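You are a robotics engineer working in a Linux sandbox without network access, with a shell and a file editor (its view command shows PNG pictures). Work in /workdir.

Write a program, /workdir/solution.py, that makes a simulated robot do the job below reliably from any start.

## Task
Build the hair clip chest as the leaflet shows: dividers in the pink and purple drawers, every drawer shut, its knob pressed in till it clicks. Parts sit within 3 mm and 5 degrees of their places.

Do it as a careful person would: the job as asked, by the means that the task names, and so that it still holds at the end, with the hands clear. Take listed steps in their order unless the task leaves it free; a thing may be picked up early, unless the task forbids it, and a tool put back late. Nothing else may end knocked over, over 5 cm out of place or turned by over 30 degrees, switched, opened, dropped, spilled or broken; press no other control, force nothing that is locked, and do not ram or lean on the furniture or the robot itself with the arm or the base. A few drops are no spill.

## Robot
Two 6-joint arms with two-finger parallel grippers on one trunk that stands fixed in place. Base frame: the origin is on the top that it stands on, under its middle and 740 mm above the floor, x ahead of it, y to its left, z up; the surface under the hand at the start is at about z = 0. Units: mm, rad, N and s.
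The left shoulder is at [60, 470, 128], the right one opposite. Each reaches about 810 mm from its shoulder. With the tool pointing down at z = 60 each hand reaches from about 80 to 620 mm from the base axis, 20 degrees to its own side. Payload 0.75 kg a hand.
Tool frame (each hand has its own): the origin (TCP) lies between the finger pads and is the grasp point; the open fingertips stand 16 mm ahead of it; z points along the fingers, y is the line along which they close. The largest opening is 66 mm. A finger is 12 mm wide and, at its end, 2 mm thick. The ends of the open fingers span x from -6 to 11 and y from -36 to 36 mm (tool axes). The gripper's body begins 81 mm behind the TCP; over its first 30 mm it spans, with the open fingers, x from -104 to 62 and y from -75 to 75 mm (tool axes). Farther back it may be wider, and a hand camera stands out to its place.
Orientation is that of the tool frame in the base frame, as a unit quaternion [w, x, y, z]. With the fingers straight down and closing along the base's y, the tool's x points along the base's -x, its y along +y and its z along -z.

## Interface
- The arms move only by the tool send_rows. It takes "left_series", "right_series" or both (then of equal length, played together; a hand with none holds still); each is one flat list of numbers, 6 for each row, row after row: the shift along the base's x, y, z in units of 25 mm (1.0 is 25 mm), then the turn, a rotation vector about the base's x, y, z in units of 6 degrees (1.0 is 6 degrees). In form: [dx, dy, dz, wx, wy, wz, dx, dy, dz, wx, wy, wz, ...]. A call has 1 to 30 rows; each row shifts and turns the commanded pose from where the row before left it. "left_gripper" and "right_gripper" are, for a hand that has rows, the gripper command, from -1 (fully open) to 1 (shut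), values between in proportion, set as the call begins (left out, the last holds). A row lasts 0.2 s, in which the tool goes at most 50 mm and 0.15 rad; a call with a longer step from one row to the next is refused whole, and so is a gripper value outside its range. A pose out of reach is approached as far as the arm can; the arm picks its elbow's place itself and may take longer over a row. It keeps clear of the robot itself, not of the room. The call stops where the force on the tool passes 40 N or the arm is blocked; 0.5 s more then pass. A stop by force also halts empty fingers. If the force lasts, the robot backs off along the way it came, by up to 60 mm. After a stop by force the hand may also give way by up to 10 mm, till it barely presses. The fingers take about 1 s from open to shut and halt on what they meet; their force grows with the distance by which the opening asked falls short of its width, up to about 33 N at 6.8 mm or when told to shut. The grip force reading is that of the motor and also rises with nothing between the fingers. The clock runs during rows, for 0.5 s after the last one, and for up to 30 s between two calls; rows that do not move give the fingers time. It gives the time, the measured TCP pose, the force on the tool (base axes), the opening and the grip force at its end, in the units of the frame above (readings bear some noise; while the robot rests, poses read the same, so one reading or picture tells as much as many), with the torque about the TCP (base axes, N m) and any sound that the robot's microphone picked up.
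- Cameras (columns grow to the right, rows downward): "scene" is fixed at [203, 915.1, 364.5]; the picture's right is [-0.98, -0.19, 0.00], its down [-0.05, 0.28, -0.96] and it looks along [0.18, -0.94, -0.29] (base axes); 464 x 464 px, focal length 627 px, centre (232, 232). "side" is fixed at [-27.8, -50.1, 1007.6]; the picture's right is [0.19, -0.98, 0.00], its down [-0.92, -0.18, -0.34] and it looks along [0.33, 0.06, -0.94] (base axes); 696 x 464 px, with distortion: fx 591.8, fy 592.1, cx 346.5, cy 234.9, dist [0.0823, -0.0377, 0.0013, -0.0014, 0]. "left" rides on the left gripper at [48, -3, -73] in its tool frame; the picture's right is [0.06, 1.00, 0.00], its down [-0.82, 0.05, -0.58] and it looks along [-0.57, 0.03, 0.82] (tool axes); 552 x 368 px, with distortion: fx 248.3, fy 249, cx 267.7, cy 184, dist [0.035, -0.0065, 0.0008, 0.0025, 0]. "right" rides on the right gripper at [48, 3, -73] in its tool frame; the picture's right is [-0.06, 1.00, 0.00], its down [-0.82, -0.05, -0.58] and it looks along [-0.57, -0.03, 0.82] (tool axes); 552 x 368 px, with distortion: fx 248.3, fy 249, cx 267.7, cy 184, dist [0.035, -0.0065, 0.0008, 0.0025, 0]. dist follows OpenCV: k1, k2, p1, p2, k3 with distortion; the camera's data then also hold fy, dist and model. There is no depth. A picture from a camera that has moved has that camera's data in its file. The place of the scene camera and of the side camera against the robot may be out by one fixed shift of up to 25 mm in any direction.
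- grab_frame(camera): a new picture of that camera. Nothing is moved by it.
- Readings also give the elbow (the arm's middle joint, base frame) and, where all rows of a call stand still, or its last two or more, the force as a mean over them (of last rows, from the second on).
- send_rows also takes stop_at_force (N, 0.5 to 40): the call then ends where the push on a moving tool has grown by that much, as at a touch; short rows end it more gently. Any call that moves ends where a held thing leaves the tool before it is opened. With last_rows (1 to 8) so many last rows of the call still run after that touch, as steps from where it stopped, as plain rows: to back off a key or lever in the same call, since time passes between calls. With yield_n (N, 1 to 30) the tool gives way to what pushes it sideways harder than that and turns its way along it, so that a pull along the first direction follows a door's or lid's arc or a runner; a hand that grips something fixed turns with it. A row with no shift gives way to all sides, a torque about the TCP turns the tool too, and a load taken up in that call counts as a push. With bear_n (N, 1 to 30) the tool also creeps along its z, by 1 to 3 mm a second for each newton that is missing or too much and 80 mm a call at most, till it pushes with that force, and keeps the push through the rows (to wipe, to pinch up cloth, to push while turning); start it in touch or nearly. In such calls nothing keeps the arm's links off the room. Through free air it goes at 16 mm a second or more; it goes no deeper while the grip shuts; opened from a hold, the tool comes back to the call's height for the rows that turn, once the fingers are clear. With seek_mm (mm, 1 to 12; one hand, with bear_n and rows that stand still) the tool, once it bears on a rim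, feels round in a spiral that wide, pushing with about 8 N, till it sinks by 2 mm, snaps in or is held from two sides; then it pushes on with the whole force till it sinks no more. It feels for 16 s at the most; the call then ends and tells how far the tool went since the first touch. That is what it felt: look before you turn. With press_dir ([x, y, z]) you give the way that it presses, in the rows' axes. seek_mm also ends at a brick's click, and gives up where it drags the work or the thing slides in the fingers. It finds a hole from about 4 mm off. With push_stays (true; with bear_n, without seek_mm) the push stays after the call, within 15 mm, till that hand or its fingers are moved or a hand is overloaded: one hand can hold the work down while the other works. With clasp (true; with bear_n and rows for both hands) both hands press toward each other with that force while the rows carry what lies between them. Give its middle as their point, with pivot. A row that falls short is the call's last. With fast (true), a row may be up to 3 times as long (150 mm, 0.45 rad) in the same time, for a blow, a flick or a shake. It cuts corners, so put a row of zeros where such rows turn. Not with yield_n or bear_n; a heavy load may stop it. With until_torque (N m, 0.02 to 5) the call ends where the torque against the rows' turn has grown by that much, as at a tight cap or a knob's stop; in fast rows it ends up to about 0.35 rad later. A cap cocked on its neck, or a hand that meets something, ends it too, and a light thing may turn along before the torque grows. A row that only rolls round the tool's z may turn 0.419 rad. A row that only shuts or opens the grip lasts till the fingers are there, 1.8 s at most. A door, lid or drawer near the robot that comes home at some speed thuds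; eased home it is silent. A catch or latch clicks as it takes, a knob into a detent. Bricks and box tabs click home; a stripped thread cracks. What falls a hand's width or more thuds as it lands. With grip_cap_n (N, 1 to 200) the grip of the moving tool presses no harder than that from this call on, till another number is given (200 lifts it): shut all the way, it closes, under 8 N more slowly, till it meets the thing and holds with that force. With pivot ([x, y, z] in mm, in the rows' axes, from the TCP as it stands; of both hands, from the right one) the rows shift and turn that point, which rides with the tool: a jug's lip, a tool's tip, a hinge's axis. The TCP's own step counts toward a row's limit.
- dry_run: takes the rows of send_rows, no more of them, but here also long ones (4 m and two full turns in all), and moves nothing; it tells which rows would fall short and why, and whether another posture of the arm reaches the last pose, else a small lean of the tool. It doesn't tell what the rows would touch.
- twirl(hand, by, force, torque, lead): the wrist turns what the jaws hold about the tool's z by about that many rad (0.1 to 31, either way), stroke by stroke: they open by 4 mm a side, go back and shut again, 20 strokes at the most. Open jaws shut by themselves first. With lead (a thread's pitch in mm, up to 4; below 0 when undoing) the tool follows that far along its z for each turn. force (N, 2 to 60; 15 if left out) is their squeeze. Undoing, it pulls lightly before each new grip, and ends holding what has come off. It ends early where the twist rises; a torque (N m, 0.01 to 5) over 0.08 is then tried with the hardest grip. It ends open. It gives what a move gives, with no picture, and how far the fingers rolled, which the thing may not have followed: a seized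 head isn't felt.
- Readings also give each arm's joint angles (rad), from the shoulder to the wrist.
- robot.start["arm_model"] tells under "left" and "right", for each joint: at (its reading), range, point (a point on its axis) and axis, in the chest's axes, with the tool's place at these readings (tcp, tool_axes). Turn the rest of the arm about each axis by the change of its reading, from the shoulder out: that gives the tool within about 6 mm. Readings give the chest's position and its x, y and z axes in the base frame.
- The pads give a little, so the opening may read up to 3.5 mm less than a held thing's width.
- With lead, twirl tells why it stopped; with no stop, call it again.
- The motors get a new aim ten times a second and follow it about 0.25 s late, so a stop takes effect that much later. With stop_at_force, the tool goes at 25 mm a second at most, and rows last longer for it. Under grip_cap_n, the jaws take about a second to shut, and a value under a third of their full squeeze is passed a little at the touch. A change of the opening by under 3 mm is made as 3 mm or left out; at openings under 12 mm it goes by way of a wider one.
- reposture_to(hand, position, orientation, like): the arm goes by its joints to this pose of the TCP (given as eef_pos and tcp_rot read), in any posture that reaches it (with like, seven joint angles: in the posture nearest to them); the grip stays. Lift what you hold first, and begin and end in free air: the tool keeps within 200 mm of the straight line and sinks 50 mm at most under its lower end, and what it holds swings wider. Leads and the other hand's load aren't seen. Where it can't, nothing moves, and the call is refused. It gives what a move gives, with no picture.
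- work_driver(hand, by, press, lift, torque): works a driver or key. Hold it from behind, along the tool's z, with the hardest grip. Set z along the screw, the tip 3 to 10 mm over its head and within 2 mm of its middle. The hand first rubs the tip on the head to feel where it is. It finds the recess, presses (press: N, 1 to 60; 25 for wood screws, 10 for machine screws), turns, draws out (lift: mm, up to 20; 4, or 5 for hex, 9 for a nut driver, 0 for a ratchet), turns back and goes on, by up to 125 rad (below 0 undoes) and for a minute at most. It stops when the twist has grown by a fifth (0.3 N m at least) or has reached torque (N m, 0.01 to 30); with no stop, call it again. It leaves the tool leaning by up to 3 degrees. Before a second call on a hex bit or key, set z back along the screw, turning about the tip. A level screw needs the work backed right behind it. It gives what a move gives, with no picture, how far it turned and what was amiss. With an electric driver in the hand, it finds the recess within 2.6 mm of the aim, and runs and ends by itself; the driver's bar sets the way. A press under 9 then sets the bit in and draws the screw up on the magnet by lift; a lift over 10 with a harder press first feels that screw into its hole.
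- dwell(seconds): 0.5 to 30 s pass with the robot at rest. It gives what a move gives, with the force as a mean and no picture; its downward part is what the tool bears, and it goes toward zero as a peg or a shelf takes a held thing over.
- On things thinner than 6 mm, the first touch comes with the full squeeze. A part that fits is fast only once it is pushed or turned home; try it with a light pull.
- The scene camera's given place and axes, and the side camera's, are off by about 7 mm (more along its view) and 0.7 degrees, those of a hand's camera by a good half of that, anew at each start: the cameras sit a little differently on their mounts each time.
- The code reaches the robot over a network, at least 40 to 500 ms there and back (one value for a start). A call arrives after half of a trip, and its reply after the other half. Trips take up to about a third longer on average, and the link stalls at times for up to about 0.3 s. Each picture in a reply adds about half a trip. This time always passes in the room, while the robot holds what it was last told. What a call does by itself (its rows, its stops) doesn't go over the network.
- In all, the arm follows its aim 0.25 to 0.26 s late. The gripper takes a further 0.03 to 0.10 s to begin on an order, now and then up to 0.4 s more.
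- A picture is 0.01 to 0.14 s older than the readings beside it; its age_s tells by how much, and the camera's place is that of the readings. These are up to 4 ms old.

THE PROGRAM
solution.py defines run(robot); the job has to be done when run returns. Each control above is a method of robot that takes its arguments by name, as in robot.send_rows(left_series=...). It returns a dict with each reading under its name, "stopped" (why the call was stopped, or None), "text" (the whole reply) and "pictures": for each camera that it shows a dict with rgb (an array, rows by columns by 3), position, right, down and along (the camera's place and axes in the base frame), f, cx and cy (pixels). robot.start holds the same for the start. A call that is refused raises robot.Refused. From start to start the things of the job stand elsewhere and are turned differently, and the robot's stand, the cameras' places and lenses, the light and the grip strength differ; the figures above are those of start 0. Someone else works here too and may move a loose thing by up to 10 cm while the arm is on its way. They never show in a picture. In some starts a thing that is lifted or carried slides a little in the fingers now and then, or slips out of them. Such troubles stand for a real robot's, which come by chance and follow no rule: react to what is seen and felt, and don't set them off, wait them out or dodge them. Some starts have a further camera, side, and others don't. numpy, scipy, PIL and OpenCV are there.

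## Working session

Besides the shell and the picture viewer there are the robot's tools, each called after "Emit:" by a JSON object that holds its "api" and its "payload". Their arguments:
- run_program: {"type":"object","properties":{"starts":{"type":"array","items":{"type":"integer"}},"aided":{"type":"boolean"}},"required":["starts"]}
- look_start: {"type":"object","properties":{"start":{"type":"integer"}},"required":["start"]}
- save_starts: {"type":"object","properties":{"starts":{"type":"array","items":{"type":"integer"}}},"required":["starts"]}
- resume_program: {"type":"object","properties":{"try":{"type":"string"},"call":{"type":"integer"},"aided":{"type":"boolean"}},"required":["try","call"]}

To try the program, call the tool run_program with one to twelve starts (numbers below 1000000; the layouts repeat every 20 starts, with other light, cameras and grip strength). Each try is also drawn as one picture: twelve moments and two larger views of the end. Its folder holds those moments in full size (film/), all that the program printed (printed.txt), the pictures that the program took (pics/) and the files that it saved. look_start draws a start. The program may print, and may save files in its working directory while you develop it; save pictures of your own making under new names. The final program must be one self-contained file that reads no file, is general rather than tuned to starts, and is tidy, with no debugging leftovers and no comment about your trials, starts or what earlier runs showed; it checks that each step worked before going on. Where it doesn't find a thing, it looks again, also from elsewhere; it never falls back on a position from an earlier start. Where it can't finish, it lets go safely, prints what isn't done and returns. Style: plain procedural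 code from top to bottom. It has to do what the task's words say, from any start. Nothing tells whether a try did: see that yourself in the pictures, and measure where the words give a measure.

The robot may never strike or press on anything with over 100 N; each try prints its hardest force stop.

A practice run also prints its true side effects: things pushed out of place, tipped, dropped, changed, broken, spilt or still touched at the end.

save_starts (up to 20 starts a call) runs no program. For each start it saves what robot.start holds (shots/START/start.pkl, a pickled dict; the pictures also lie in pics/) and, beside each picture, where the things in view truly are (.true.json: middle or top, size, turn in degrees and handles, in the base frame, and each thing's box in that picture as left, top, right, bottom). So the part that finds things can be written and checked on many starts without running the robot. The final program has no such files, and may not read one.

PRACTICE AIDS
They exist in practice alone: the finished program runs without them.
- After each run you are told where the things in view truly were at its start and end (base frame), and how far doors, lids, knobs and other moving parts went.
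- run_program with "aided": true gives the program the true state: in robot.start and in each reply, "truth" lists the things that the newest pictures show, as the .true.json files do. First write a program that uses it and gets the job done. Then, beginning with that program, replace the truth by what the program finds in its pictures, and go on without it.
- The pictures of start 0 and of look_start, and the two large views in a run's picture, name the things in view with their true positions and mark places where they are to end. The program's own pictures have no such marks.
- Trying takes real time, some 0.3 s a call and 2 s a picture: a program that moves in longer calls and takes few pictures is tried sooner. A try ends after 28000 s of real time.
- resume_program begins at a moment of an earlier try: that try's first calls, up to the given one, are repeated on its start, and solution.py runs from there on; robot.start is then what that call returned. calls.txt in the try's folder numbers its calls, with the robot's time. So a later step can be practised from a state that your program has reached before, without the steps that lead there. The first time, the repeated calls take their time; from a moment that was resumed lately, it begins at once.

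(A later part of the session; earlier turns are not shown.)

```bash
cd /workdir; cat src/g_steps.py
```

```text
# ---------------------------------------------------------------- the steps of the leaflet

def chest_spot():
    """Where both arms reach the chest, clear of the trays on either side, and the middle of the lane between those."""
    y = where("base")[1, 3]
    spans = [np.array(bounds(parts[name]["kind"], where(name)))[:, 1] for name in known() if name != "base"]
    # The second nearest part on each side counts, so that one false sighting does no harm.
    right = sorted([y - 200] * 2 + [high for _, high in spans if high < y])[-2]
    left = sorted([y + 200] * 2 + [low for low, _ in spans if low > y])[1]
    y = min(max(0, right + 115), left - 133)
    return shift(346 + 0.22 * min(y, 0), y) @ spin(Z, -90 + 0.28 * min(y, 0)), (left + right) / 2


def base_route(hand, G, share):
    """The base's poses on the way to its spot. It makes a share of its turn in the lane, the way that the wrist can."""
    start, (spot, lane) = where("base"), chest_spot()
    ends = [solve(hand, T @ G) for T in (start, spot)]
    turn = 0.0
    if share == 1 and ends[0] is not None and ends[1] is not None:
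        turn = np.degrees(ends[0][5] - ends[1][5]) * jacobian(hand, ends[0])[1][5, 5]
    turn = share * (turn + wrap(heading(spot) - heading(start) - turn))
    stops = [(lane, f) for f in (0, 1 / 3, 2 / 3, 1)] + [(spot[1, 3], 1)]
    route = [shift(spot[0, 3], y, start[2, 3] + 6) @ spin(Z, heading(start) + turn * f) for y, f in stops]
    return [start, shift(z=6) @ start] + route


def plan_base():
    """The hand, the grasp and the share of the turn that take the base toward its spot with least strain."""
    plans = []
    for G, cost in GRIPS["base"][0]:
        for hand in arms if not cramped(where("base") @ G, "base") else ():
            for share in (1, 0.5, 0):
                route = base_route(hand, G, share)
                poses = [T @ G for T in route] + [route[0] @ G @ shift(z=-65), shift(z=70) @ route[-1] @ G]
                plans.append((cost + 3 * (1 - share) + strain(hand, *poses) / 3, hand, G, share))
    best = min(plans, key=lambda plan: plan[0], default=[np.inf])
    if best[0] == np.inf:
        raise Trouble("the base is out of reach")
    return best[1:]


def slide_base(robot, hand, G, share):
    """Takes the base by its middle wall and leads it just over the table."""
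    pick(robot, hand, "base", G, *GRIPS["base"][1:])
    route = base_route(hand, inverse(parts["base"]["pose"]), share)
    table = route[0][2, 3]
    try:
        press(robot, hand, *[holding("base", T) for T in route], pace=12)
        beyond = pose(np.clip(route[-1][:3, 3] - where("base")[:3, 3], -15, 15) * (X + Y)) @ route[-1]
        press(robot, hand, holding("base", route[-1]), holding("base", beyond), pace=5)
        press(robot, hand, holding("base", beyond), shift(z=table - where("base")[2, 3]) @ tool(hand), pace=5)
        log('  base', offset("base", route[-1]), share, hand)
    finally:
        put("base", shift(*where("base")[:2, 3], table) @ spin(Z, heading(where("base"))),
            sigmas(np.array([3, 3, 1]), np.array([0.3, 0.3, 2])))
        set_grip(robot, hand, 40)
        move(robot, hand, shift(z=70) @ tool(hand))
    find(robot, hand, "base")


def place_base(robot):
    """Brings the base to where both arms reach it, with its front toward the robot."""
    find(robot, "left", "base")
    view = look_down(robot, "right", where("base")[:3, 3], 230)
    if view:
        sight(view, "base")
    for _ in range(3):
        spot = chest_spot()[0]
        slide_base(robot, *plan_base())
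        log('  base end', offset("base", spot), where("base")[:3, 3], heading(where("base")))
        if norm(offset("base", spot)) < 14 and abs(wrap(heading(where("base")) - heading(spot))) < 8:
            break
    else:
        raise Trouble("the base does not follow")
    parts["base"]["built"] = True
    # The plinth tells the base from a tier, but its edges are too soft for fine work.
    edges = shape("base")["edges"]
    shape("base")["edges"] = edges[edges[:, 2] > PLINTH + 0.1]


def seat_on(storey):
    """The pose of the tier or top that sits on the storey, in the storey's axes."""
    return shift(z=STOREY + PLINTH * (storey == "base"))


def drawer_place(storey, side):
    """A shut drawer's pose in the axes of its storey."""
    return shift(31.5 * side, -2.0, 3.5 + PLINTH * (storey == "base"))


def put_drawer(robot, colour, storey, side):
    """Slides a drawer in as far as the fingers let it go."""
    hand, rear = "right", (0, 47, 10)

    def at(out, up=0.0):
        return where(storey) @ drawer_place(storey, side) @ shift(0, -out, up)

    name = fetch(robot, hand, colour, at(110), at(30))
    travel(robot, hand, holding(name, at(125, 20)))
    must_see(robot, hand, name, storey)
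    arms[hand]["way_out"] = [holding(name, at(105, 3))]
    move(robot, hand, holding(name, at(105, 3)), holding(name, at(99, 2.5)), pace=8)
    work_in(robot, hand, name, lambda: at(95, 2.5), Y, [storey, name], point=rear)
    press(robot, hand, *[holding(name, at(out, up)) for out, up in ((90, 2.5), (80, 2), (30, 2), (28, -0.5))], pace=5)
    log('  slid', offset(name, at(28), rear), turn_of(inverse(at(0)) @ where(name)) * 57.3)
    out = -offset(name, at(0))[1]
    if out > 38:
        raise Trouble(name + " sticks")
    set_grip(robot, hand, 66)
    attach(name, storey, drawer_place(storey, side) @ shift(y=-out), sigmas(np.array([0.4, 2, 0.3]), 0.4))
    arms[hand]["way_out"] = []
    return name


def shut_drawer(robot, name, storey, side):
    """Pushes the drawer home with the fingertips."""
    hand = "right"
    tip = shift(0, -47, 17) @ spin(Z, 90) @ spin(Y, -25) @ DOWN @ shift(2.3, 0, -15.5)

    def at(out, up=0.0):
        return where(storey) @ drawer_place(storey, side) @ shift(0, -out, up)

    sight_all(robot, hand, storey, name)
    out = -offset(name, at(0))[1]
    move(robot, hand, shift(z=30) @ tool(hand), at(out + 12, 32) @ tip, at(out + 8) @ tip, pace=10)
    set_grip(robot, hand, 24)
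    press(robot, hand, at(out + 8) @ tip, at(min(out, 8)) @ tip, at(-2.5) @ tip, at(-2.5) @ tip, pace=4)
    log('  home', step_to(at(0) @ tip, tool(hand)))
    attach(name, storey, drawer_place(storey, side), sigmas(np.array([0.4, 1.5, 0.3]), 0.3))
    above = [(tip @ spin(Y, 25 - lean), lean / 100) for lean in (0, 12, 25)]
    move(robot, hand, at(15) @ tip, at(15, 60) @ easiest(hand, above, at(15, 30))[0], pace=12)
    set_grip(robot, hand, 66)
    must_see(robot, hand, storey, name)
    log('  end', offset(name, at(0)), turn_of(inverse(at(0)) @ where(name)) * 57.3)
    if offset(name, at(0))[1] < -2:
        raise Trouble(name + " is not shut")


def put_divider(robot, drawer, storey):
    """Leads a divider between the drawer's ribs and lets it slide down."""
    hand = "left"

    def at(z, forward=0):
        return where(drawer) @ shift(0, DIVIDER_PLACE[1, 3] - forward, z)

    name = fetch(robot, hand, "divider", at(12))
    travel(robot, hand, holding(name, at(52, 36)))
    must_see(robot, hand, storey, drawer, name)
    arms[hand]["way_out"] = [holding(name, at(48))]
    move(robot, hand, holding(name, at(48)), holding(name, at(38)), pace=6)
    work_in(robot, hand, name, lambda: at(DRAWER_HEIGHT), -Z, [storey, drawer, name], push=4.5)
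    work_in(robot, hand, name, lambda: at(RIB_HEIGHT), -Z, [storey, drawer, name], depth=3)
    # The fingertips stay above the storey's walls, as they would wedge between those when they open.
    for _ in range(4):
        rise = (where(storey) @ seat_on(storey))[2, 3] + 2.5 - carry(tool(hand), FINGER_LINES.reshape(-1, 3))[:, 2].min()
        log('  rise', rise)
        if abs(rise) < 2:
            break
        press(robot, hand, tool(hand), shift(z=rise) @ tool(hand))
    sight_all(robot, hand, storey, drawer, name)
    log('  in', offset(name, at(0)))
    if abs(offset(name, at(0))[1]) > 4 or offset(name, at(RIB_HEIGHT))[2] > -2:
        raise Trouble(name + " has missed its slot")
    set_grip(robot, hand, 53)
    attach(name, drawer, DIVIDER_PLACE, sigmas(np.array([0.7, 0.7, 3]), 1))
    arms[hand]["way_out"] = []
    return name


def divider_rise(robot, name, drawer, storey):
    """How high the divider stands over the drawer's floor, as seen from above; infinite if it does not show."""
    set_grip(robot, "left", 62)
    view = look(robot, "left")
    if not (sight(view, storey) and sight(view, drawer)):
        raise Trouble(drawer + " is not where it was")
    attach(name, drawer, DIVIDER_PLACE, sigmas(np.array([0.2, 0.2, 4]), 0.7))
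    seen = sight(view, name, (0,))
    log('  end', seen, offset(name, where(drawer) @ DIVIDER_PLACE), turn_of(inverse(where(drawer)) @ where(name)) * 57.3)
    return offset(name, where(drawer) @ DIVIDER_PLACE)[2] if seen else np.inf


def seat_divider(robot, name, drawer, storey):
    """Checks that the divider stands on the drawer's floor, and presses it down if not."""
    hand = "left"
    above = shift(z=where(drawer)[2, 3] + 71 - tool(hand)[2, 3]) @ tool(hand)
    move(robot, hand, above, pace=8)
    if divider_rise(robot, name, drawer, storey) > 2:
        tip = above.copy()
        tip[:3, 3] = carry(where(drawer) @ DIVIDER_PLACE, (0, 0, 28)) - tip[:3, :3] @ (3, 0, 15.5)
        set_grip(robot, hand, 16)
        move(robot, hand, shift(z=20) @ tip, pace=8)
        press(robot, hand, shift(z=20) @ tip, shift(z=-5) @ tip, pace=3)
        touch = tool(hand)[2, 3] - tip[2, 3]
        log('  touch', touch)
        move(robot, hand, above, pace=8)
        if divider_rise(robot, name, drawer, storey) > 3 and touch > 5.5:
            raise Trouble(name + " does not stand in its slot")
    attach(name, drawer, DIVIDER_PLACE, sigmas(0.4, 0.7))


def watch_seam(robot, storey):
    """Brings the right hand's camera to where it sees the storey's front and side, and what comes down on it."""
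    hand, seat = "right", where(storey) @ seat_on(storey)
    stands = [seat @ shift(z=5) @ spin(Z, 180 - bearing) @ spin(Y, -60) @ DOWN @ pose(-PAD) @ shift(18, 0, -170)
              for bearing in (55, 48, 62, 69, 76, 41)]
    stand = stands[int(np.argmin([strain(hand, T, T @ shift(z=-50)) + 0.03 * k for k, T in enumerate(stands)]))]
    set_grip(robot, hand, 66)
    travel(robot, hand, stand @ shift(z=-50))
    arms[hand]["way_out"] = [stand @ shift(z=-50)]
    move(robot, hand, stand)
    must_see(robot, hand, storey)


def gap_under(name, storey):
    """How high the highest corner of a tier or the top stands over its seat."""
    return max(offset(name, where(storey) @ seat_on(storey), (x, y, 0))[2] for x in (-64, 64) for y in (-46, 46))


def put_on(robot, kind, storey):
    """Presses a tier or the top onto the pegs of the storey below, while the other hand's camera watches."""
    hand = "left"

    def at(z):
        return where(storey) @ seat_on(storey) @ shift(z=z)

    name = fetch(robot, hand, kind, at(0))
    watch_seam(robot, storey)
    travel(robot, hand, holding(name, at(30)))
    must_see(robot, hand, name)
    must_see(robot, "right", storey, name)
    arms[hand]["way_out"] = [holding(name, at(22))]
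    move(robot, hand, holding(name, at(22)), holding(name, at(11)), pace=6)
    work_in(robot, hand, name, lambda: at(6), -Z, [storey, name], eye="right", push=3, depth=3, force=14)
    bear(robot, hand, arms[hand]["q"], -8 * Z, -18 * Z)
    bear(robot, hand, arms[hand]["q"], -18 * Z, -2 * Z)
    sight_all(robot, "right", storey, name)
    log('  home', offset(name, at(0)), turn_of(inverse(at(0)) @ where(name)) * 57.3, gap_under(name, storey))
    if gap_under(name, storey) > 2.5:
        raise Trouble(name + " does not go down")
    set_grip(robot, hand, 30)
    attach(name, storey, seat_on(storey), sigmas(0.3, 0.25))
    arms[hand]["way_out"] = []
    return name


def check_on(robot, name, storey):
    """Lifts the hand away and checks that the tier or the top stays on the storey."""
    move(robot, "left", shift(z=where(name)[2, 3] + 90 - tool("left")[2, 3]) @ tool("left"), pace=10)
    must_see(robot, "right", storey, name)
    log('  end', offset(name, where(storey) @ seat_on(storey)), gap_under(name, storey))
    if gap_under(name, storey) > 2.5:
        raise Trouble(name + " does not sit on " + storey)
    move(robot, "right", tool("right") @ shift(z=-50))
    arms["right"]["way_out"] = []


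def hold_down(robot):
    """Sets the right hand's fingertips on the front of the top and leans on it, so that the chest stands firm."""
    hand = "right"
    if arms[hand]["leaning"] is not None:
        return

    def at(z):
        return where("top") @ shift(0, -24, 10 + z) @ spin(Z, 90) @ spin(X, 25) @ spin(Y, 15) @ DOWN @ shift(2.3, 0, -15.5)

    park(robot, "left")
    set_grip(robot, hand, 66)
    travel(robot, hand, at(45))
    must_see(robot, hand, "top")
    set_grip(robot, hand, 0)
    move(robot, hand, at(6), pace=8)
    press(robot, hand, at(6), at(-3))
    push = -20 * Z - 3 * where("top")[:3, 1]
    bear(robot, hand, arms[hand]["q"], push / 6, push)
    arms[hand]["leaning"] = push
    log('  held', step_to(at(0), tool(hand)))


# Where the pin's tip is wiped to, about the hole as it is seen. Along x, the line of sight, that is least certain.
WIPES = ((0, 0), (-4, 0), (0, 0), (4, 0), (4, 2), (0, 2), (-4, 2), (-4, -2), (0, -2), (4, -2), (0, 0), (0, 0))


def hole(drawer, out):
    """The pose of a knob whose pin's tip is so far before the drawer's hole."""
    return where(drawer) @ shift(0, -47 - out, HOLE_HEIGHT) @ spin(X, 90) @ spin(Z, -70) @ shift(z=-0.7)


def ajar(drawer, storey):
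    """How far the drawer stands out of its shut place."""
    return max(0.0, -offset(drawer, where(storey))[1] - 1.5)


def clicked():
    return any("snap" in sound or "click" in sound for sound in sounds)


def pin_depth(name, drawer):
    return -offset(name, hole(drawer, 0))[2]


def lead_pin(robot, name, drawer, storey):
    """Sets the pin on the hole and wipes it about till it sinks in. A drawer that is ajar shuts on the way."""
    hand = "left"
    for _ in range(3):
        sight_all(robot, hand, storey, drawer, name)
        along, out = line_up(robot, hand, name, hole(drawer, 0), -Z, (0, 0)), ajar(drawer, storey)
        press(robot, hand, tool(hand), along(out + 1.5))
        loosen([drawer], sigmas(np.array([0, 0.5 + out / 4, 0]), 0))
        parts[drawer]["pose"] = where(drawer) @ shift(y=out)
        mouth, step = hole(drawer, 0), np.zeros(3)
        inward = -mouth[:3, 2]
        bear(robot, hand, arms[hand]["q"], 0 * inward, 5 * inward)
        for target in WIPES:
            log('  wipe', offset(name, mouth), target)
            if pin_depth(name, drawer) > 1.2 and not clicked():
                wipe(robot, hand, -unit(step), 8 * inward)
                log('  sunk', offset(name, mouth))
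            if pin_depth(name, drawer) > 2.2 or clicked():
                return
            step = mouth[:3, :2] @ (target - offset(name, mouth)[:2])
            wipe(robot, hand, step, 5 * inward + 2 * unit(step))
        bear(robot, hand, arms[hand]["q"], 5 * inward, 0 * inward)
        press(robot, hand, tool(hand), along(out - 4.5), pace=3)
    raise Trouble(name + " does not find its hole")


def press_home(robot, inward, most):
    """Presses ever harder along a line, with so many N at most, till the knob clicks."""
    hand, start, force = "left", tool("left"), 4
    q = arms[hand]["q"]
    while force < most and not clicked():
        gone = (tool(hand)[:3, 3] - start[:3, 3]) @ inward
        log('  push', force, gone)
        q = readings_for(hand, line(hand, true_joints(hand), [pose(inward * np.clip(gone + 1, 0, 3)) @ start], 50)[-1])
        bear(robot, hand, q, force * inward, (force + 4) * inward)
        force += 4
    log('  pushed', force, clicked())
    bear(robot, hand, q, force * inward, inward)


def beside(drawer, storey):
    """The shift that takes something before the drawer out to the chest's left."""
    return pose(where(storey)[:3, 0] * -(135 + offset(drawer, where(storey))[0]))


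def insert_knob(robot, drawer, storey):
    """Brings a knob before the drawer from the side, presses it in and lets go."""
    hand = "left"
    name = fetch(robot, hand, "knob", hole(drawer, 0))
    hold_down(robot)
    before = holding(name, hole(drawer, 18))
    travel(robot, hand, beside(drawer, storey) @ before)
    arms[hand]["way_out"] = [before, beside(drawer, storey) @ before]
    move(robot, hand, before)
    if drawer in sight_all(robot, hand, storey, drawer, name):
        raise Trouble(drawer + " is not where it was")
    move(robot, hand, holding(name, hole(drawer, 5)), pace=6)
    sounds.clear()
    lead_pin(robot, name, drawer, storey)
    press_home(robot, -hole(drawer, 0)[:3, 2], 20)
    if not clicked():
        sight_all(robot, hand, storey, drawer, name)
        log('  unclicked', pin_depth(name, drawer))
        if pin_depth(name, drawer) < 1.8:
            raise Trouble(name + " is not in its hole")
    attach(name, drawer, inverse(where(drawer)) @ hole(drawer, -4.9), sigmas(np.array([0.5, 0.5, 1.5]), 1))
    back = tool(hand) @ shift(z=-28)
    arms[hand]["way_out"] = [back, beside(drawer, storey) @ back]
    set_grip(robot, hand, 30)
    return name


def put_knob(robot, drawer, storey):
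    """Fits the drawer's knob, and presses it with the fingertips if it has not clicked or the drawer has crept out."""
    hand = "left"
    name = next((name for name, part in parts.items() if part["kind"] == "knob" and part["carrier"] == drawer), None)
    if not held(hand):
        hold_down(robot)
    if name:
        back = where(name) @ parts[name]["grasp"] @ shift(z=-28)
        set_grip(robot, hand, 30)
        travel(robot, hand, beside(drawer, storey) @ back)
        arms[hand]["way_out"] = [back, beside(drawer, storey) @ back]
    else:
        name = insert_knob(robot, drawer, storey)
    back, aside = arms[hand]["way_out"]
    move(robot, hand, back, pace=10)
    loosen([drawer, name], sigmas(np.array([0, 1.5, 0]), 0))
    if name in sight_all(robot, hand, storey, name) and not clicked():
        lose(name)
        raise Trouble(name + " has fallen out")
    out = ajar(drawer, storey)
    log('  end', offset(name, where(storey)), out)
    if out > 1.5 or not clicked():
        tip, inward = where(name) @ parts[name]["grasp"], -hole(drawer, 0)[:3, 2]
        tip[:3, 3] = carry(where(name), (0, 0, 20.2)) - tip[:3, :3] @ (6, 0, 15.5)
        near = pose(-5 * inward) @ tip
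        set_grip(robot, hand, 0)
        move(robot, hand, near, pace=8)
        press(robot, hand, near, pose((out + 3) * inward) @ tip, pace=4)
        press_home(robot, inward, 28)
        press(robot, hand, tool(hand), near, back, pace=4)
    if not clicked():
        raise Trouble(name + " does not click")
    move(robot, hand, aside)
    arms[hand]["way_out"] = []


# ---------------------------------------------------------------- the job

def attempt(robot, step, *arguments):
    """Carries a step out, trying again after trouble."""
    for tries_left in (4, 3, 2, 1, 0):
        try:
            return step(robot, *arguments)
        except (Trouble, robot.Refused) as trouble:
            print("Trouble:", trouble)
            log('TROUBLE', trouble)
            recover(robot, afresh=tries_left in (3, 1))
            if not tries_left:
                raise


def build(robot, to_do):
    """Goes through the leaflet, striking each finished stage off the list."""
    attempt(robot, survey, SURVEY_ROWS[:1])
    attempt(robot, place_base)
    storey, drawers = "base", []
    for colour in DRAWERS:
        pair = []
        for side in (-1, 1):
            pair.append(attempt(robot, put_drawer, colour, storey, side))
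            attempt(robot, shut_drawer, pair[-1], storey, side)
        to_do.pop(0)
        if colour != "green":
            for drawer in pair:
                attempt(robot, seat_divider, attempt(robot, put_divider, drawer, storey), drawer, storey)
            to_do.pop(0)
        drawers += [(drawer, storey) for drawer in reversed(pair)]
        below, storey = storey, attempt(robot, put_on, "top" if colour == "pink" else "tier", storey)
        attempt(robot, check_on, storey, below)
        to_do.pop(0)
    for drawer, storey in drawers:
        attempt(robot, put_knob, drawer, storey)
    to_do.pop(0)


def clear_hands(robot):
    for hand in arms:
        if held(hand):
            set_down(robot, hand)
    for hand in arms:
        park(robot, hand)


def run(robot):
    for state in (arms, parts, belief, strays, maybe_tipped, shapes, sounds):
        state.clear()
    set_up_arms(robot.start)
    set_up_filter(robot.start)
    to_do = ["purple drawers", "their dividers", "first tier", "green drawers", "second tier", "pink drawers",
             "their dividers", "top", "knobs"]
    try:
        for hand in arms:
            take_command(robot, hand)
        build(robot, to_do)
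    except (Trouble, robot.Refused):
        print("Not done:", ", ".join(to_do))
    try:
        attempt(robot, clear_hands)
    except (Trouble, robot.Refused):
        print("The hands could not be cleared.")
```

```bash
cd /workdir; cat dev/mshow.py; cat dev/lib.py; cat dev/dbg.py; ls runs/050_start0 | head -30; grep -v "fr [di] " runs/050_start0/out.txt | sed -n '/== tipped/,$p' | grep -v "purple 2 s0" | cut -c1-150 | head -70
```

```text
import sys,glob,cv2,numpy as np
ims=[]
for a in sys.argv[1:]:
    r,n=a.split(':');d=glob.glob('/workdir/runs/%s*'%r)[0]
    im=cv2.resize(cv2.imread('%s/%04d.jpg'%(d,int(n))),None,fx=.9,fy=.9,interpolation=cv2.INTER_AREA)
    cv2.putText(im,a,(5,485),0,.6,(255,255,255),2);ims.append(im)
ims+=[ims[0]*0]*(len(ims)%2)
cv2.imwrite('/workdir/v/a.jpg',np.vstack([np.hstack(ims[i:i+2]) for i in range(0,len(ims),2)]))
import glob
for _f in sorted(glob.glob('/workdir/src/[a-y]_*.py'))+['/workdir/dev/dbg.py']: exec(compile(open(_f).read(),_f,'exec'))
def restore(path):
    d=pickle.load(open(path,'rb'))
    for a,k in((arms,'arms'),(parts,'parts'),(belief,'belief')): a.clear();a.update(d[k])
    return make_view(d['pic']['hand'],d['pic'])
import pickle,time,sys
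np.set_printoptions(precision=2,suppress=True,linewidth=200)
def bright(a):
    a=a.astype(float); return np.clip(255*(a/np.percentile(a,99.5))**0.8,0,255).astype(np.uint8)
def draw(view,fits,k=1.5,mask=True):
    im=cv2.resize(bright(view['rgb'][:,:,::-1]),None,fx=k,fy=k,interpolation=cv2.INTER_CUBIC)
    if mask:
        for c in cv2.findContours((~view['free']).astype(np.uint8),cv2.RETR_LIST,cv2.CHAIN_APPROX_SIMPLE)[0]: cv2.polylines(im,[(c*k).astype(np.int32)],True,(255,255,0))
    for f in fits:
        if not f: continue
        for u,m in zip(f['pixels'],f['matched']): cv2.circle(im,tuple(np.round(((u+.5)*k-.5)*8).astype(int)),8,(0,255,0) if m>.4 else (0,0,255),-1,cv2.LINE_AA,3)
        cv2.putText(im,'%s %.2f'%(f['kind'][:3],f['quality']),tuple((f['pixels'].mean(0)*k-(30,0)).astype(int)),0,.45,(255,0,0),1,cv2.LINE_AA)
    return im
def sheet(ims,cols=2,path='/workdir/v/a.jpg'):
    ims=list(ims)+[ims[0]*0]*(-len(ims)%cols);cv2.imwrite(path,np.vstack([np.hstack(ims[i:i+cols]) for i in range(0,len(ims),cols)]))
def kind_of(n):
    for k in('base','tier','top','divider','purple','green','pink','knob'):
        if k in n: return k
def truth_pose(t): return shift(t['centre'][0],t['centre'][1],t['foot_top_z'][0])@spin(Z,t['yaw'])
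def reset(s):
    arms.clear();parts.clear();belief.clear();set_up_arms(s);set_up_filter(s)

LOGF=[]
def log(*a):
    if not LOGF: LOGF.append(open('out.txt','w'))
    print(*a,file=LOGF[0],flush=True)
def snap(view,fits,name):
    cv2.imwrite(name+'.jpg',draw(view,fits))
def keep(view,name):
    pickle.dump(dict(pic={k:view[k] for k in('rgb','f','fy','cx','cy','dist','hand')},arms=arms,parts=parts,belief=belief),open(name+'.pkl','wb'))
def see_all(robot,h,name,kinds=('base','tier','purple','green','pink')):
    v=look(robot,h);F=[];msg=''
    share=lambda n:in_view(v,carry(expect(h,n)[0],shape(parts[n]['kind'])['edges'][:,:3])).mean()
    for n in sorted(parts,key=lambda n:-share(n)):
        T=expect(h,n)[0]
        if share(n)<.35 or T[2,3]>380 or parts[n]['kind'] not in kinds: continue
        f=measure(v,n);F.append(f)
        if f:
            msg+=' %s %.2f (%.1f)'%(n,f['quality'],norm(carry(f['pose'],(0,0,20))-carry(T,(0,0,20))))
            if f['quality']>.6: absorb(h,n,f)
    log(name,h,msg);snap(v,F,name);keep(v,name);return v
def from_truth(s):
    c={}
    for t in sorted(s['truth'],key=lambda t:(round(t['centre'][0]/60),t['centre'][1])):
        k=kind_of(t['name']);c[k]=c.get(k,0)+1
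        put(k+('' if k in('base','top') else str(c[k])),truth_pose(t),sigmas(np.array([7,7,.5]),np.array([.2,.2,2])),k)
NOTE=dict(view=None,fits={},n=0,save=True)
def note(view,name,slack,fit):
    if view is not NOTE['view']:
        NOTE.update(view=view,fits={},n=getattr(NOTE.get('robot'),'n',NOTE['n']+1))
        if NOTE['save']: keep(view,'%04d'%NOTE['n'])
    NOTE['fits'][name]=fit
    h=view['hand']
    log('    [%d %s] %s s%g'%(NOTE['n'],h[0],name,slack),'none' if not fit else 'q%.2f n%d chi%.0f'%(fit['quality'],fit['support'],surprise(h,name,fit)),step_to(expect(h,name)[0],fit['pose'])*[1,1,1,57,57,57] if fit else '')
    if NOTE['save']: cv2.imwrite('%04d.jpg'%NOTE['n'],draw(view,NOTE['fits'].values()))
class Proxy:
    def __init__(s,r,n=0): s.r=r;s.n=n;s.start=r.start;s.Refused=r.Refused;NOTE['robot']=s;s.last=r.start;s.t=0
    def __getattr__(s,k):
        def f(**a):
            s.n+=1;x=getattr(s.r,k)(**a);s.last=x;s.t=x.get('t',s.t)
            if x.get('truth'): s.truth=x['truth']
            if x['stopped']: log('  STOP',s.n,x['stopped'])
            for l in x['text'].split('\n'):
                if l and k!='grab_frame' and not l.startswith(('t:','left_','right_','chest ','left joints allow','right joints allow','stops so far','stopped in')): log('  TEXT',s.n,l)
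            return x
        return f
def checkpoint(robot,tag):
    log('== %s at call %d t=%.0f cpu=%.0f'%(tag,robot.n,robot.t,time.process_time()))
    pickle.dump(dict(arms=arms,parts=parts,belief=belief,strays=strays,n=robot.n),open('cp_%s.pk'%tag,'wb'))
def resume(robot,path):
    d=pickle.load(open(path,'rb'))
    for a,k in((arms,'arms'),(parts,'parts'),(belief,'belief')): a.clear();a.update(d[k])
    strays.update(d.get('strays',{}))
    for p in parts.values(): p.setdefault('carrier',None)
    if parts['base']['built']: shape('base')['edges']=shape('base')['edges'][shape('base')['edges'][:,2]>PLINTH+.1]
    return Proxy(robot,d['n'])
0006.jpg
0006.pkl
0008.jpg
0008.pkl
0010.jpg
0010.pkl
0013.jpg
0013.pkl
0015.jpg
0015.pkl
0017.jpg
0017.pkl
0020.jpg
0020.pkl
0023.jpg
0023.pkl
0025.jpg
0025.pkl
0028.jpg
0028.pkl
0042.jpg
0042.pkl
0044.jpg
0044.pkl
0046.jpg
0046.pkl
0048.jpg
0048.pkl
0058.jpg
0058.pkl
== tipped at call 56 t=146 cpu=34
    [62 r] purple 1 s-1 q0.71 n68 chi12 [-0.04 -0.97  6.82 -0.19 -0.   -0.07]
    [70 r] purple 1 s-1 q0.76 n65 chi9 [-0.   -0.73  5.77 -0.14 -0.   -0.01]
    [78 r] purple 1 s-1 q0.75 n66 chi10 [ 0.01 -0.82  6.36 -0.16  0.   -0.  ]
    [86 r] purple 1 s-1 q0.74 n63 chi8 [ 0.   -0.69  5.48 -0.14 -0.   -0.01]
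    [94 r] purple 1 s-1 q0.76 n66 chi10 [ 0.04 -0.93  5.81 -0.16 -0.02  0.11]
    [102 r] purple 1 s-1 q0.77 n65 chi10 [ 0.01 -0.74  5.78 -0.17 -0.02  0.  ]
    [102 r] purple 2 s-1 q0.64 n55 chi2 [-0.63 -1.85  2.82  0.23 -0.03 -0.1 ]
TROUBLE no loose purple part is to be seen
    [114 r] purple 1 s-1 q0.77 n66 chi9 [ 0.   -0.75  5.79 -0.17 -0.02  0.02]
    [122 r] purple 1 s-1 q0.76 n65 chi7 [-0.02 -0.52  5.26 -0.15 -0.02  0.  ]
    [130 r] purple 1 s-1 q0.76 n64 chi10 [-0.01 -0.69  5.5  -0.19  0.02 -0.02]
    [132 r] purple 1 s-1 q0.65 n65 chi2 [ 0.35 -3.57 -2.03  0.23 -0.02  0.37]
    [134 r] purple 1 s0 q0.85 n169 chi2 [ 0.17 -1.23  0.63  0.06  0.02  0.04]
    [136 r] purple 1 s0 q0.80 n189 chi1 [-0.31 -0.    0.12 -0.11  0.1  -0.  ]
    settle [-0.9   0.48 -0.42]
    settle [-0.   -0.23 -0.27]
  pick miss purple 1 [-0.03 -0.21 -0.26  0.11  0.12  0.01]
    [142 r] purple 1 s0 q0.77 n171 chi1 [ 0.1   0.91 -0.24  0.5   0.    0.22]
    [142 r] base s0 q0.89 n60 chi2 [ 0.01 -0.79  0.    0.27 -0.08  0.16]
    [144 r] base s0 q0.87 n48 chi4 [ 0.07  0.54 -0.32  0.39  0.08 -0.  ]
    [144 r] purple 1 s0 q0.77 n171 chi0 [ 0.08 -0.08  0.11  0.04 -0.13  0.01]
    settle [-2.09 -0.5  -0.92]
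    settle [-0.51 -0.2   1.77]
    settle [0.42 0.   0.07]
  before [ 0.01 -2.08  0.06] [-0.15 -0.05 -0.3 ] [0. 0. 0.]
  pressed [ 0.    5.2  -0.21]
  slid [-0.26  0.66  0.02] [ 0.15  0.17 -0.11]
    [150 r] base s0 q0.83 n140 chi1 [ 0.21  0.28  0.03  0.11  0.07 -0.08]
    [150 r] purple 1 s0 q0.76 n182 chi2 [-0.41 -0.34 -0.22  0.4  -0.01 -0.09]
    [150 r] purple 1 s3 q0.76 n183 chi2 [-0.42 -0.33 -0.23  0.4  -0.01 -0.08]
  home [ 1.36  2.4  -1.4  -0.01  0.01 -0.  ]
    [156 r] base s0 q0.81 n142 chi2 [-0.24 -0.23  0.27 -0.28  0.08  0.01]
    [156 r] purple 1 s0 q0.79 n115 chi11 [-0.49  1.02 -1.14  0.12  0.14  0.12]
    [156 r] purple 1 s3 q0.80 n115 chi11 [-0.49  1.03 -1.15  0.12  0.15  0.12]
  end [-0.41  0.77 -0.69] [0.02 0.07 0.12]
== d-1 at call 156 t=348 cpu=86
    [159 l] tier 1 s0 q0.93 n154 chi2 [-0.14 -0.39 -0.1   0.25  0.31 -0.01]
    [159 l] tier 2 s0 q0.87 n114 chi1 [ 0.04 -0.11  0.   -0.06  0.13 -0.05]
    [161 l] top s0 q0.95 n66 chi0 [ 0.74 -0.1  -0.31  0.01 -0.04  0.01]
    [161 l] tier 1 s0 q0.94 n163 chi1 [-0.23  0.1  -0.38 -0.13  0.03  0.01]
    [163 l] purple 2 s-1 q0.71 n79 chi2 [ 2.39  0.6   3.24  0.13  0.36 -0.01]
    [172 r] purple 2 s-1 q0.77 n64 chi7 [  0.12 -13.58   4.65  -0.1   -0.04   0.17]
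    [180 r] purple 2 s-1 q0.76 n65 chi9 [ 0.   -0.56  5.42 -0.17 -0.02 -0.  ]
    [188 r] purple 2 s-1 q0.76 n67 chi9 [ 0.06 -0.74  5.33 -0.18 -0.02  0.04]
    [196 r] purple 2 s-1 q0.75 n66 chi9 [ 0.01 -0.74  5.59 -0.17 -0.01  0.03]
    [204 r] purple 2 s-1 q0.76 n66 chi9 [-0.03 -0.84  5.48 -0.18 -0.02  0.02]
TROUBLE no loose purple part is to be seen
    [216 r] purple 2 s-1 q0.76 n65 chi8 [ 0.02 -0.78  5.11 -0.26 -0.05 -0.05]
    [224 r] purple 2 s-1 q0.77 n65 chi8 [ 0.01 -0.85  4.76 -0.26 -0.02  0.01]
    [232 r] purple 2 s-1 q0.78 n66 chi6 [ 0.   -0.52  3.94 -0.24 -0.04 -0.01]
    [240 r] purple 2 s-1 q0.77 n66 chi8 [ 0.   -0.39  3.83 -0.26 -0.08 -0.01]
    [248 r] purple 2 s-1 q0.76 n65 chi6 [-0.01 -0.29  3.35 -0.24 -0.04  0.  ]
    [256 r] purple 2 s-1 q0.77 n65 chi7 [-0.05 -0.45  2.85 -0.25 -0.03 -0.06]
TROUBLE no loose purple part is to be seen
    [268 r] purple 2 s-1 q0.77 n65 chi5 [-0.01 -0.21  2.9  -0.29  0.03  0.01]
    [276 r] purple 2 s-1 q0.79 n67 chi5 [ 0.   -0.23  3.02 -0.3  -0.04  0.02]
    [284 r] purple 2 s-1 q0.76 n65 chi5 [-0.   -0.41  2.02 -0.26 -0.05 -0.02]
    [292 r] purple 2 s-1 q0.78 n66 chi6 [ 0.03 -0.51  2.04 -0.29 -0.04  0.04]
    [300 r] purple 2 s-1 q0.78 n65 chi6 [-0.   -0.25  1.51 -0.29 -0.01 -0.01]
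    [308 r] purple 2 s-1 q0.77 n65 chi5 [  0.05 -12.69   1.55  -0.2   -0.06   0.15]
TROUBLE no loose purple part is to be seen
    [321 r] purple 2 s-1 q0.79 n66 chi4 [ 0.01 -0.46  2.04 -0.33 -0.11  0.02]
    [329 r] purple 2 s-1 q0.78 n65 chi7 [-0.03 -0.47  1.95 -0.36  0.01 -0.  ]
    [331 r] purple 2 s-1 q0.63 n89 chi20 [-1.32  1.07 -9.   -1.4  -0.33 -0.54]
    [333 r] purple 2 s3 q0.62 n126 chi119 [ 1.13 -4.65  3.8  -2.53 -0.91  0.05]
    [333 r] purple 2 s9 q0.63 n128 chi133 [ 1.16 -4.85  4.06 -2.69 -0.88  0.08]
    moved purple 2 0.5
    [335 r] purple 2 s3 q0.47 n110 chi15 [-0.64 -0.64  1.01 -0.67 -0.35 -0.28]
    [335 r] purple 2 s9 q0.52 n125 chi178 [ 0.06 -3.7   4.11 -2.64  0.07  0.24]
```

```bash
cd /workdir; cat src/d_vis.py | sed -n 150,295p
```

```text
        miss, strength = np.take_along_axis(fine, best, 1)[:, 0], np.take_along_axis(change, best, 1)[:, 0]
        A = -np.einsum("ni,nij->nj", outward, J)
        weight = np.minimum(strength / 20, 1) / (1 + (miss / (0.25 * reach)) ** 2)
        information = A.T @ (A * weight[:, None]) + prior
        mount = nudge(mount, np.linalg.solve(information, A.T @ (weight * miss) + prior @ step_to(mount, nominal)))
    arm["mount"] = mount
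    return np.linalg.inv(information) + np.diag([0.3, 0.3, 0.6, 0.001, 0.001, 0.001]) ** 2


# ---------------------------------------------------------------- fitting a part to a picture

def skims_knob(eye, E):
    """Which edge samples of a knob lie on its silhouette: a ray just outside them misses the knob."""
    ray, normal = unit(E[:, :3] - eye), E[:, 3:6] + E[:, 6:9]
    outside = E[:, :3] + 0.3 * unit(normal - ray * (normal * ray).sum(1, keepdims=True))
    along = outside[:, None] + ray[:, None] * np.arange(-22, 22, 0.5)[:, None]
    return (np.hypot(along[..., 0], along[..., 1]) > np.interp(along[..., 2], *np.transpose(KNOB_PROFILE))).all(1)


def outline(view, kind, T, blockers):
    """The edge samples that show of a part at T in the camera's axes; blockers are other parts there.

    A wooden face counts only where a strip of it, two pixels wide, shows along the edge.
    """
    eye, E, wooden = inverse(T)[:3, 3], shape(kind)["edges"], COLOUR[kind] == "wood"
    facing = np.stack([(unit(eye - E[:, :3]) * E[:, k:k + 3]).sum(1) for k in (3, 6)], 1)
    keep = facing.prod(1) < 0 if kind == "knob" else facing.max(1) > 0.05
    keep &= in_view(view, carry(T, E[:, :3]))
    keep[keep] = skims_knob(eye, E[keep]) if kind == "knob" else ~hidden(shape(kind)["boxes"], eye, E[keep, :3])
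    for other, place in blockers:
        into, boxes = inverse(place) @ T, shape(other)["boxes"]
        p, m, n = E[keep, :3], E[keep, 3:6], E[keep, 6:9]
        gone = hidden(boxes, inverse(place)[:3, 3], carry(into, p))
        if COLOUR[other] == COLOUR[kind]:
            gone |= inside(boxes, carry(into, p + 1.6 * m - n)) | inside(boxes, carry(into, p + 1.6 * n - m))
        elif kind in DRAWERS:
            gone |= inside(boxes, carry(into, p + (0, 1.5, 4)))
        elif wooden and other in DRAWERS:
            gone |= inside(boxes, carry(into, p + (0, 3, 2))) & (np.maximum(m, n)[:, 2] > 0.5)
        keep[keep] = ~gone
    E, facing = E[keep], facing[keep]
    if wooden:
        width = 2 * np.linalg.norm(eye - E[:, :3], axis=1, keepdims=True) / view["f"] / facing.clip(0.05)
        for k, (face, other_face) in enumerate(((E[:, 3:6], E[:, 6:9]), (E[:, 6:9], E[:, 3:6]))):
            strip = E[:, :3] - other_face * width[:, k:k + 1]
            shows = inside(shape(kind)["boxes"], strip - 0.3 * face)
            for other, place in blockers:
                shows &= ~hidden(shape(other)["boxes"], inverse(place)[:3, 3], carry(inverse(place) @ T, strip))
            facing[~shows, k] = np.minimum(facing[~shows, k], 0)
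        E, facing = E[facing.max(1) > 0.05], facing[facing.max(1) > 0.05]
    onto_face = -np.where(facing[:, :1] > facing[:, 1:], E[:, 6:9], E[:, 3:6])
    pixels, J = pixel_jacobian(view, T, E[:, :3])
    tangents = project(view, carry(T, E[:, :3] + 0.1 * unit(np.cross(E[:, 3:6], E[:, 6:9])))) - pixels
    normals = unit(tangents[:, ::-1] * (-1, 1))
    normals *= np.where((np.einsum("nij,nj->ni", J[..., :3], onto_face) * normals).sum(1) > 0, -1, 1)[:, None]
    # A drawer is brighter on top than on its shaded inner faces; lit says on which side of the edge the top lies.
    inner = (kind in DRAWERS) & (np.abs(E[:, :2]) < (26, 45)).all(1) & (E[:, 5] + E[:, 8] > 0.5)
    lit = inner * np.where(onto_face[:, 2] < -0.5, -1, 1)
    return dict(points=E[:, :3], pixels=pixels, normals=normals, J=J, rim=facing.min(1) < 0, line=E[:, 10].astype(int),
                lit=lit, size=np.minimum(np.linalg.norm(tangents, axis=1) * 10 * E[:, 9] / 6, 1),
                tinted=(E[:, 2] > PLINTH + 0.1) | (kind != "base"))


def edge_maps(view, sigma):
    """For each of eight directions, how near each pixel is to an edge across that direction."""
    if "edges" not in view:
        gx, gy = cv2.Sobel(view["smooth"], -1, 1, 0) / 8, cv2.Sobel(view["smooth"], -1, 0, 1) / 8
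        xx, xy, yy = (gx * gx).sum(2), (gx * gy).sum(2), (gy * gy).sum(2)
        across = [np.sqrt(np.abs(xx * c * c + 2 * xy * c * s + yy * s * s))
                  for c, s in ((np.cos(a), np.sin(a)) for a in np.arange(8) * np.pi / 8)]
        view["edges"] = [np.where(view["free"], np.clip((across[k] - 1.3 * across[(k + 4) % 8] - 0.6) / 4, 0, 1), 0.15)
                         for k in range(8)]
    if ("edges", sigma) not in view:
        view["edges", sigma] = np.vstack([blur(image, sigma) for image in view["edges"]])
    return view["edges", sigma]


def search(view, kind, T, spread, blockers):
    """Narrows a wide guess (T, with covariance spread) down by rounds of random tries."""
    rng = np.random.default_rng(0)
    height, width = view["free"].shape
    tint = np.where(view["free"], colour_mask(view, COLOUR[kind]), 0.5)
    for _ in range(9):
        edge = outline(view, kind, T, blockers)
        if len(edge["points"]) < 12:
            break
        some = rng.permutation(len(edge["points"]))[:140]
        pixels, normals, J, rim, tinted, lit = (edge[key][some]
                                                for key in ("pixels", "normals", "J", "rim", "tinted", "lit"))
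        scatter = np.sqrt(np.einsum("nij,jk,nik->", J, spread, J) / len(J) / 2)
        if scatter < 0.8:
            break
        sigma = 1.0 if scatter < 3 else 2.0 if scatter < 8 else 4.0
        tries = rng.standard_normal((1500, 6)) @ np.linalg.cholesky(spread).T
        at = np.clip(pixels + np.einsum("nij,kj->kni", J, tries), 0, (width - 1, height - 1))
        layer = np.round(np.arctan2(normals[:, 1], normals[:, 0]) / np.pi * 8) % 8 * height
        score = sample(edge_maps(view, sigma), at + np.c_[0 * layer, layer]).mean(1) * (1 + sigma / 2)
        soft = blur(tint, sigma)
        score += (sample(soft, at - normals * sigma) * tinted).mean(1)
        score -= (sample(soft, at + normals * (1 + 1.5 * sigma)) * rim * tinted).mean(1) * 0.7
        if lit.any():
            grey = blur(view["smooth"].mean(2), sigma)
            score += (np.tanh((sample(grey, at - normals * sigma) - sample(grey, at + normals * sigma)) / 8) * lit).mean(1)
        best = tries[np.argsort(-score)[:25]]
        T, spread = nudge(T, best[:8].mean(0)), np.cov(best.T) + 0.1 * spread
    return T


def refine(view, kind, T, guess, spread, blockers):
    """Draws the part's edges onto those of the picture. Returns the fit, or None if too little shows."""
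    tint, prior = colour_mask(view, COLOUR[kind]), np.linalg.inv(spread)
    image, inset = (60 * np.minimum(view["chroma"][..., :1], 0.85), 3) if kind == "knob" else (view["smooth"], 1.5)
    for reach in (3, 2.5, 2, 1.5, 1.5):
        edge = outline(view, kind, T, blockers)
        pixels, normals = edge["pixels"], edge["normals"]
        if len(pixels) < 12:
            return None
        fine, change = edge_offsets(image, pixels, normals, reach)
        coloured = sample(tint, pixels[:, None] + normals[:, None] * (fine[..., None] - inset))
        coloured = np.where(edge["tinted"][:, None] & (kind != "divider"), np.minimum(1.0, 0.1 + 2 * coloured), 1.0)
        if kind == "knob":
            coloured *= 1 - sample(tint, pixels[:, None] + normals[:, None] * (fine[..., None] + 2.5))
        within, beyond = (sample(view["smooth"], pixels[:, None] + normals[:, None] * (fine[..., None] + s)).sum(2)
                          for s in (-1, 1))
        merit = np.clip(change / 8 - 0.2, 0, 1) * coloured * ((within - beyond) * edge["lit"][:, None] >= 0)
        best = (merit * np.exp(-0.5 * (fine / (0.7 * reach)) ** 2)).argmax(1)[:, None]
        miss, merit = np.take_along_axis(fine, best, 1)[:, 0], np.take_along_axis(merit, best, 1)[:, 0]
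        A, step = np.einsum("ni,nij->nj", normals, edge["J"]), np.zeros(6)
        if kind == "knob":
            # Brass glints, so its colour gives the edge, and that lies a little off all round.
            share = 0.85 * merit / (merit.sum() + 1e-6)
            A, miss = 0.6 * (A - share @ A), 0.6 * (miss - share @ miss)
        noise = np.where(edge["tinted"], 0.35, 1.5)
        for _ in range(4):
            weight = merit * edge["size"] / (1 + ((miss - A @ step) / (0.25 * reach)) ** 2) / noise ** 2
            step = np.linalg.solve(A.T @ (A * weight[:, None]) + prior, A.T @ (weight * miss) + prior @ step_to(T, guess))
        T, miss = nudge(T, step), miss - A @ step
    matched = np.minimum(4 * merit, 1) * np.exp(-0.5 * (miss / 0.6) ** 2) * edge["size"]
    weight /= 1 + np.bincount(edge["line"], weight)[edge["line"]] * (A[:, :3] ** 2).sum(1) * LINE_ERROR ** 2
    U, strength, V = np.linalg.svd(A * np.sqrt(weight)[:, None], full_matrices=False)
    return dict(kind=kind, pose=T, rows=strength[:, None] * V, miss=U.T @ (np.sqrt(weight) * miss), support=matched.sum(),
                quality=matched.sum() / edge["size"].sum(), pixels=pixels, matched=matched / edge["size"])


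def fit_part(view, kind, guess, spread, blockers):
    return refine(view, kind, search(view, kind, guess, spread, blockers), guess, spread, blockers)
```

```bash
cd /workdir; python3 dev/mshow.py 050_start0:62 050_start0:64 050_start2:64 050_start2:68 050_start3:$(grep -o "\[[0-9]* r\] purple" <(sed -n '/== tipped/,$p' runs/050_start3/out.txt) | sed -n 3p | tr -dc 0-9) 050_start4:$(grep -o "\[[0-9]* l\] tier" <(sed -n '/== tipped/,$p' runs/050_start4/out.txt) | sed -n 3p | tr -dc 0-9); for s in 3 4 5; do echo; grep -v "fr [di] " runs/050_start$s/out.txt | sed -n '/== tipped/,$p' | cut -c1-150 | head -24; done
```

```text
== tipped at call 57 t=152 cpu=33
    [59 r] purple 2 s0 q0.80 n60 chi5 [-0.27 -0.1  -0.27 -0.51 -0.15  0.05]
    [59 r] purple 1 s-1 q0.66 n76 chi6 [ 0.02 -3.52  0.63 -0.1  -0.43  0.4 ]
    [61 r] purple 1 s-1 q0.79 n112 chi55 [-2.09 -8.08 13.86  1.15 -0.05 -0.02]
    [61 r] purple 1 s-1 q0.79 n112 chi54 [-2.19 -3.44 13.86  1.14 -0.04 -0.  ]
    [61 r] purple 1 s-1 q0.79 n112 chi54 [-2.02 -3.42 13.85  1.14 -0.05  0.01]
    [61 r] purple 1 s-1 q0.79 n112 chi54 [-2.12 -5.08 13.86  1.15 -0.05  0.11]
    [61 r] purple 1 s-1 q0.79 n112 chi54 [-2.35 -3.41 13.86  1.14 -0.05  0.01]
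    [61 r] purple 1 s-1 q0.79 n112 chi55 [-2.02 -1.95 13.87  1.13 -0.04  0.04]
    [63 r] purple 2 s0 q0.82 n61 chi4 [ 0.19 -0.12 -0.17 -0.43 -0.23  0.04]
    [63 r] purple 1 s-1 q0.66 n75 chi5 [-0.02  7.12  0.34 -0.13 -0.4   0.25]
    [65 r] purple 1 s-1 q0.79 n106 chi56 [-2.11 -8.06 13.91  1.06 -0.03 -0.  ]
    [65 r] purple 1 s-1 q0.79 n106 chi55 [-2.1  -3.05 13.92  1.04 -0.03  0.22]
    [65 r] purple 1 s-1 q0.79 n106 chi55 [-2.28 -3.4  13.93  1.04 -0.02  0.03]
    [65 r] purple 1 s-1 q0.79 n106 chi55 [-2.17 -3.46 13.91  1.04 -0.03  0.  ]
    [65 r] purple 1 s-1 q0.78 n105 chi50 [-2.32 -8.38 13.74  1.02  0.05  0.18]
    [65 r] purple 1 s-1 q0.74 n98 chi28 [-4.15 -9.22 12.72  0.72  0.09  0.9 ]
    [67 r] purple 1 s0 q0.71 n139 chi171 [ 0.59  2.75 -0.23  3.9  -1.35  0.5 ]
    [67 r] purple 1 s3 q0.71 n140 chi175 [ 0.61  2.77 -0.22  3.93 -1.41  0.52]
    [67 r] purple 1 s9 q0.71 n139 chi175 [ 0.62  2.78 -0.22  3.92 -1.41  0.52]
    [69 r] purple 1 s0 q0.71 n130 chi134 [ 0.42  2.49 -0.16  3.53 -0.99  0.46]
    [69 r] purple 1 s3 q0.71 n130 chi135 [ 0.43  2.49 -0.15  3.54 -1.01  0.47]
    [69 r] purple 1 s9 q0.71 n130 chi138 [ 0.46  2.52 -0.15  3.57 -1.06  0.47]
TROUBLE purple 1 is not where it was

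== tipped at call 59 t=169 cpu=33
    [62 l] tier 2 s0 q0.88 n84 chi2 [ 0.24  0.14 -0.02 -0.27 -0.01 -0.07]
    [62 l] tier 1 s-1 q0.71 n107 chi8 [ 0.01 -2.    5.88 -0.27 -0.07 -0.  ]
    [64 l] tier 2 s0 q0.89 n94 chi1 [-0.54 -0.39 -0.46 -0.18  0.03  0.11]
    [64 l] tier 1 s-1 q0.65 n116 chi10 [ 0.01 -1.93  6.44 -0.36 -0.08 -0.  ]
    [66 l] tier 1 s0 q0.64 n116 chi130 [ 0.27 -3.6   2.4  -2.98 -0.18 -0.02]
    [66 l] tier 1 s3 q0.63 n115 chi165 [ 0.21 -4.13  2.87 -2.98 -0.09 -0.03]
    [66 l] tier 1 s9 q0.83 n155 chi547 [ 0.24 -3.03  2.48 -6.5  -0.13  0.02]
    [68 l] tier 1 s0 q0.61 n112 chi44 [ 0.41 -2.19  1.22 -1.85 -0.35 -0.  ]
    [68 l] tier 1 s3 q0.70 n127 chi240 [ 0.18 -3.58  3.13 -4.59 -0.06 -0.03]
    [68 l] tier 1 s9 q0.70 n127 chi243 [ 0.18 -3.62  3.18 -4.57 -0.05 -0.03]
TROUBLE tier 1 is not where it was
    [74 l] tier 2 s0 q0.87 n84 chi0 [ 0.25  0.28  0.09 -0.07 -0.08 -0.02]
    [74 l] tier 1 s-1 q0.73 n111 chi6 [ 0.01 -1.79  5.33 -0.26 -0.05  0.  ]
    [76 l] tier 2 s0 q0.86 n91 chi1 [-0.11 -0.04 -0.08 -0.07 -0.01 -0.12]
    [76 l] tier 1 s-1 q0.66 n119 chi12 [ 0.03 -1.82  6.09 -0.48 -0.1  -0.  ]
    [78 l] tier 1 s0 q0.62 n115 chi103 [ 0.   -3.55  1.96 -2.55 -0.07  0.02]
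    [78 l] tier 1 s3 q0.82 n154 chi526 [ 0.04 -3.19  2.3  -6.33 -0.13  0.07]
    [78 l] tier 1 s9 q0.82 n154 chi530 [ 0.05 -3.18  2.3  -6.34 -0.13  0.07]
    [80 l] tier 1 s0 q0.74 n135 chi227 [-0.02 -3.49  2.56 -4.99  0.02  0.17]
    [80 l] tier 1 s3 q0.80 n148 chi346 [ 0.01 -3.29  2.45 -5.85 -0.03  0.15]
    [80 l] tier 1 s9 q0.80 n147 chi349 [ 0.01 -3.3   2.46 -5.82 -0.03  0.14]
TROUBLE tier 1 is not where it was
    [86 l] tier 2 s0 q0.86 n83 chi0 [ 0.25  0.31  0.02  0.   -0.14 -0.06]

== tipped at call 55 t=166 cpu=34
    [58 l] tier 2 s0 q0.80 n73 chi2 [ 1.24  0.8   0.44  0.13 -0.22 -0.17]
    [58 l] tier 1 s-1 q0.87 n130 chi11 [ 1.54 -2.85  9.56  0.02  0.27 -0.02]
    [60 l] tier 2 s0 q0.76 n75 chi1 [ 0.02  0.21  0.03 -0.17 -0.11 -0.  ]
    [60 l] tier 1 s-1 q0.87 n151 chi11 [ 1.38 -2.47  9.56  0.1   0.27 -0.01]
    [62 l] tier 1 s0 q0.92 n166 chi5 [ 0.14  0.12  1.11 -0.1  -0.01  0.04]
    [65 l] tier 1 s0 q0.84 n137 chi1 [ 0.01 -0.34  0.05 -0.   -0.12 -0.08]
    settle [ 0.7  -0.84  0.74]
    settle [ 0.69 -0.52  0.56]
    settle [ 0.53 -0.53  0.3 ]
  pick miss tier 1 [ 0.49 -0.55  0.31 -0.17  0.21 -0.21]
    [73 r] base s0 q0.84 n120 chi2 [ 0.05 -1.59 -0.11  0.14 -0.32 -0.03]
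    [75 l] tier 1 s0 q0.65 n63 chi3 [ 0.02 -1.16  0.7   1.15  0.82  0.89]
    [76 r] base s0 q0.77 n110 chi7 [-0.17  0.06  0.71  0.43  0.03 -0.05]
    [76 r] tier 1 s0 q0.78 n116 chi38 [-0.04  1.13 -1.21 -1.39 -0.54 -0.96]
    moved tier 1 0.5
    [78 r] base s0 q0.81 n85 chi1 [ 0.07 -0.01 -0.3  -0.15 -0.07 -0.01]
    [78 r] tier 1 s0 q0.77 n132 chi3 [ 0.24 -0.01  0.31  0.22  0.11 -0.02]
    settle [-3.21  3.64  3.12]
    settle [-4.53  1.06 -1.38]
    settle [-1.05  1.65  1.27]
    settle [-2.01  0.14 -1.97]
    settle [1.82 2.1  0.8 ]
    settle [-0.67 -1.21 -0.48]
```

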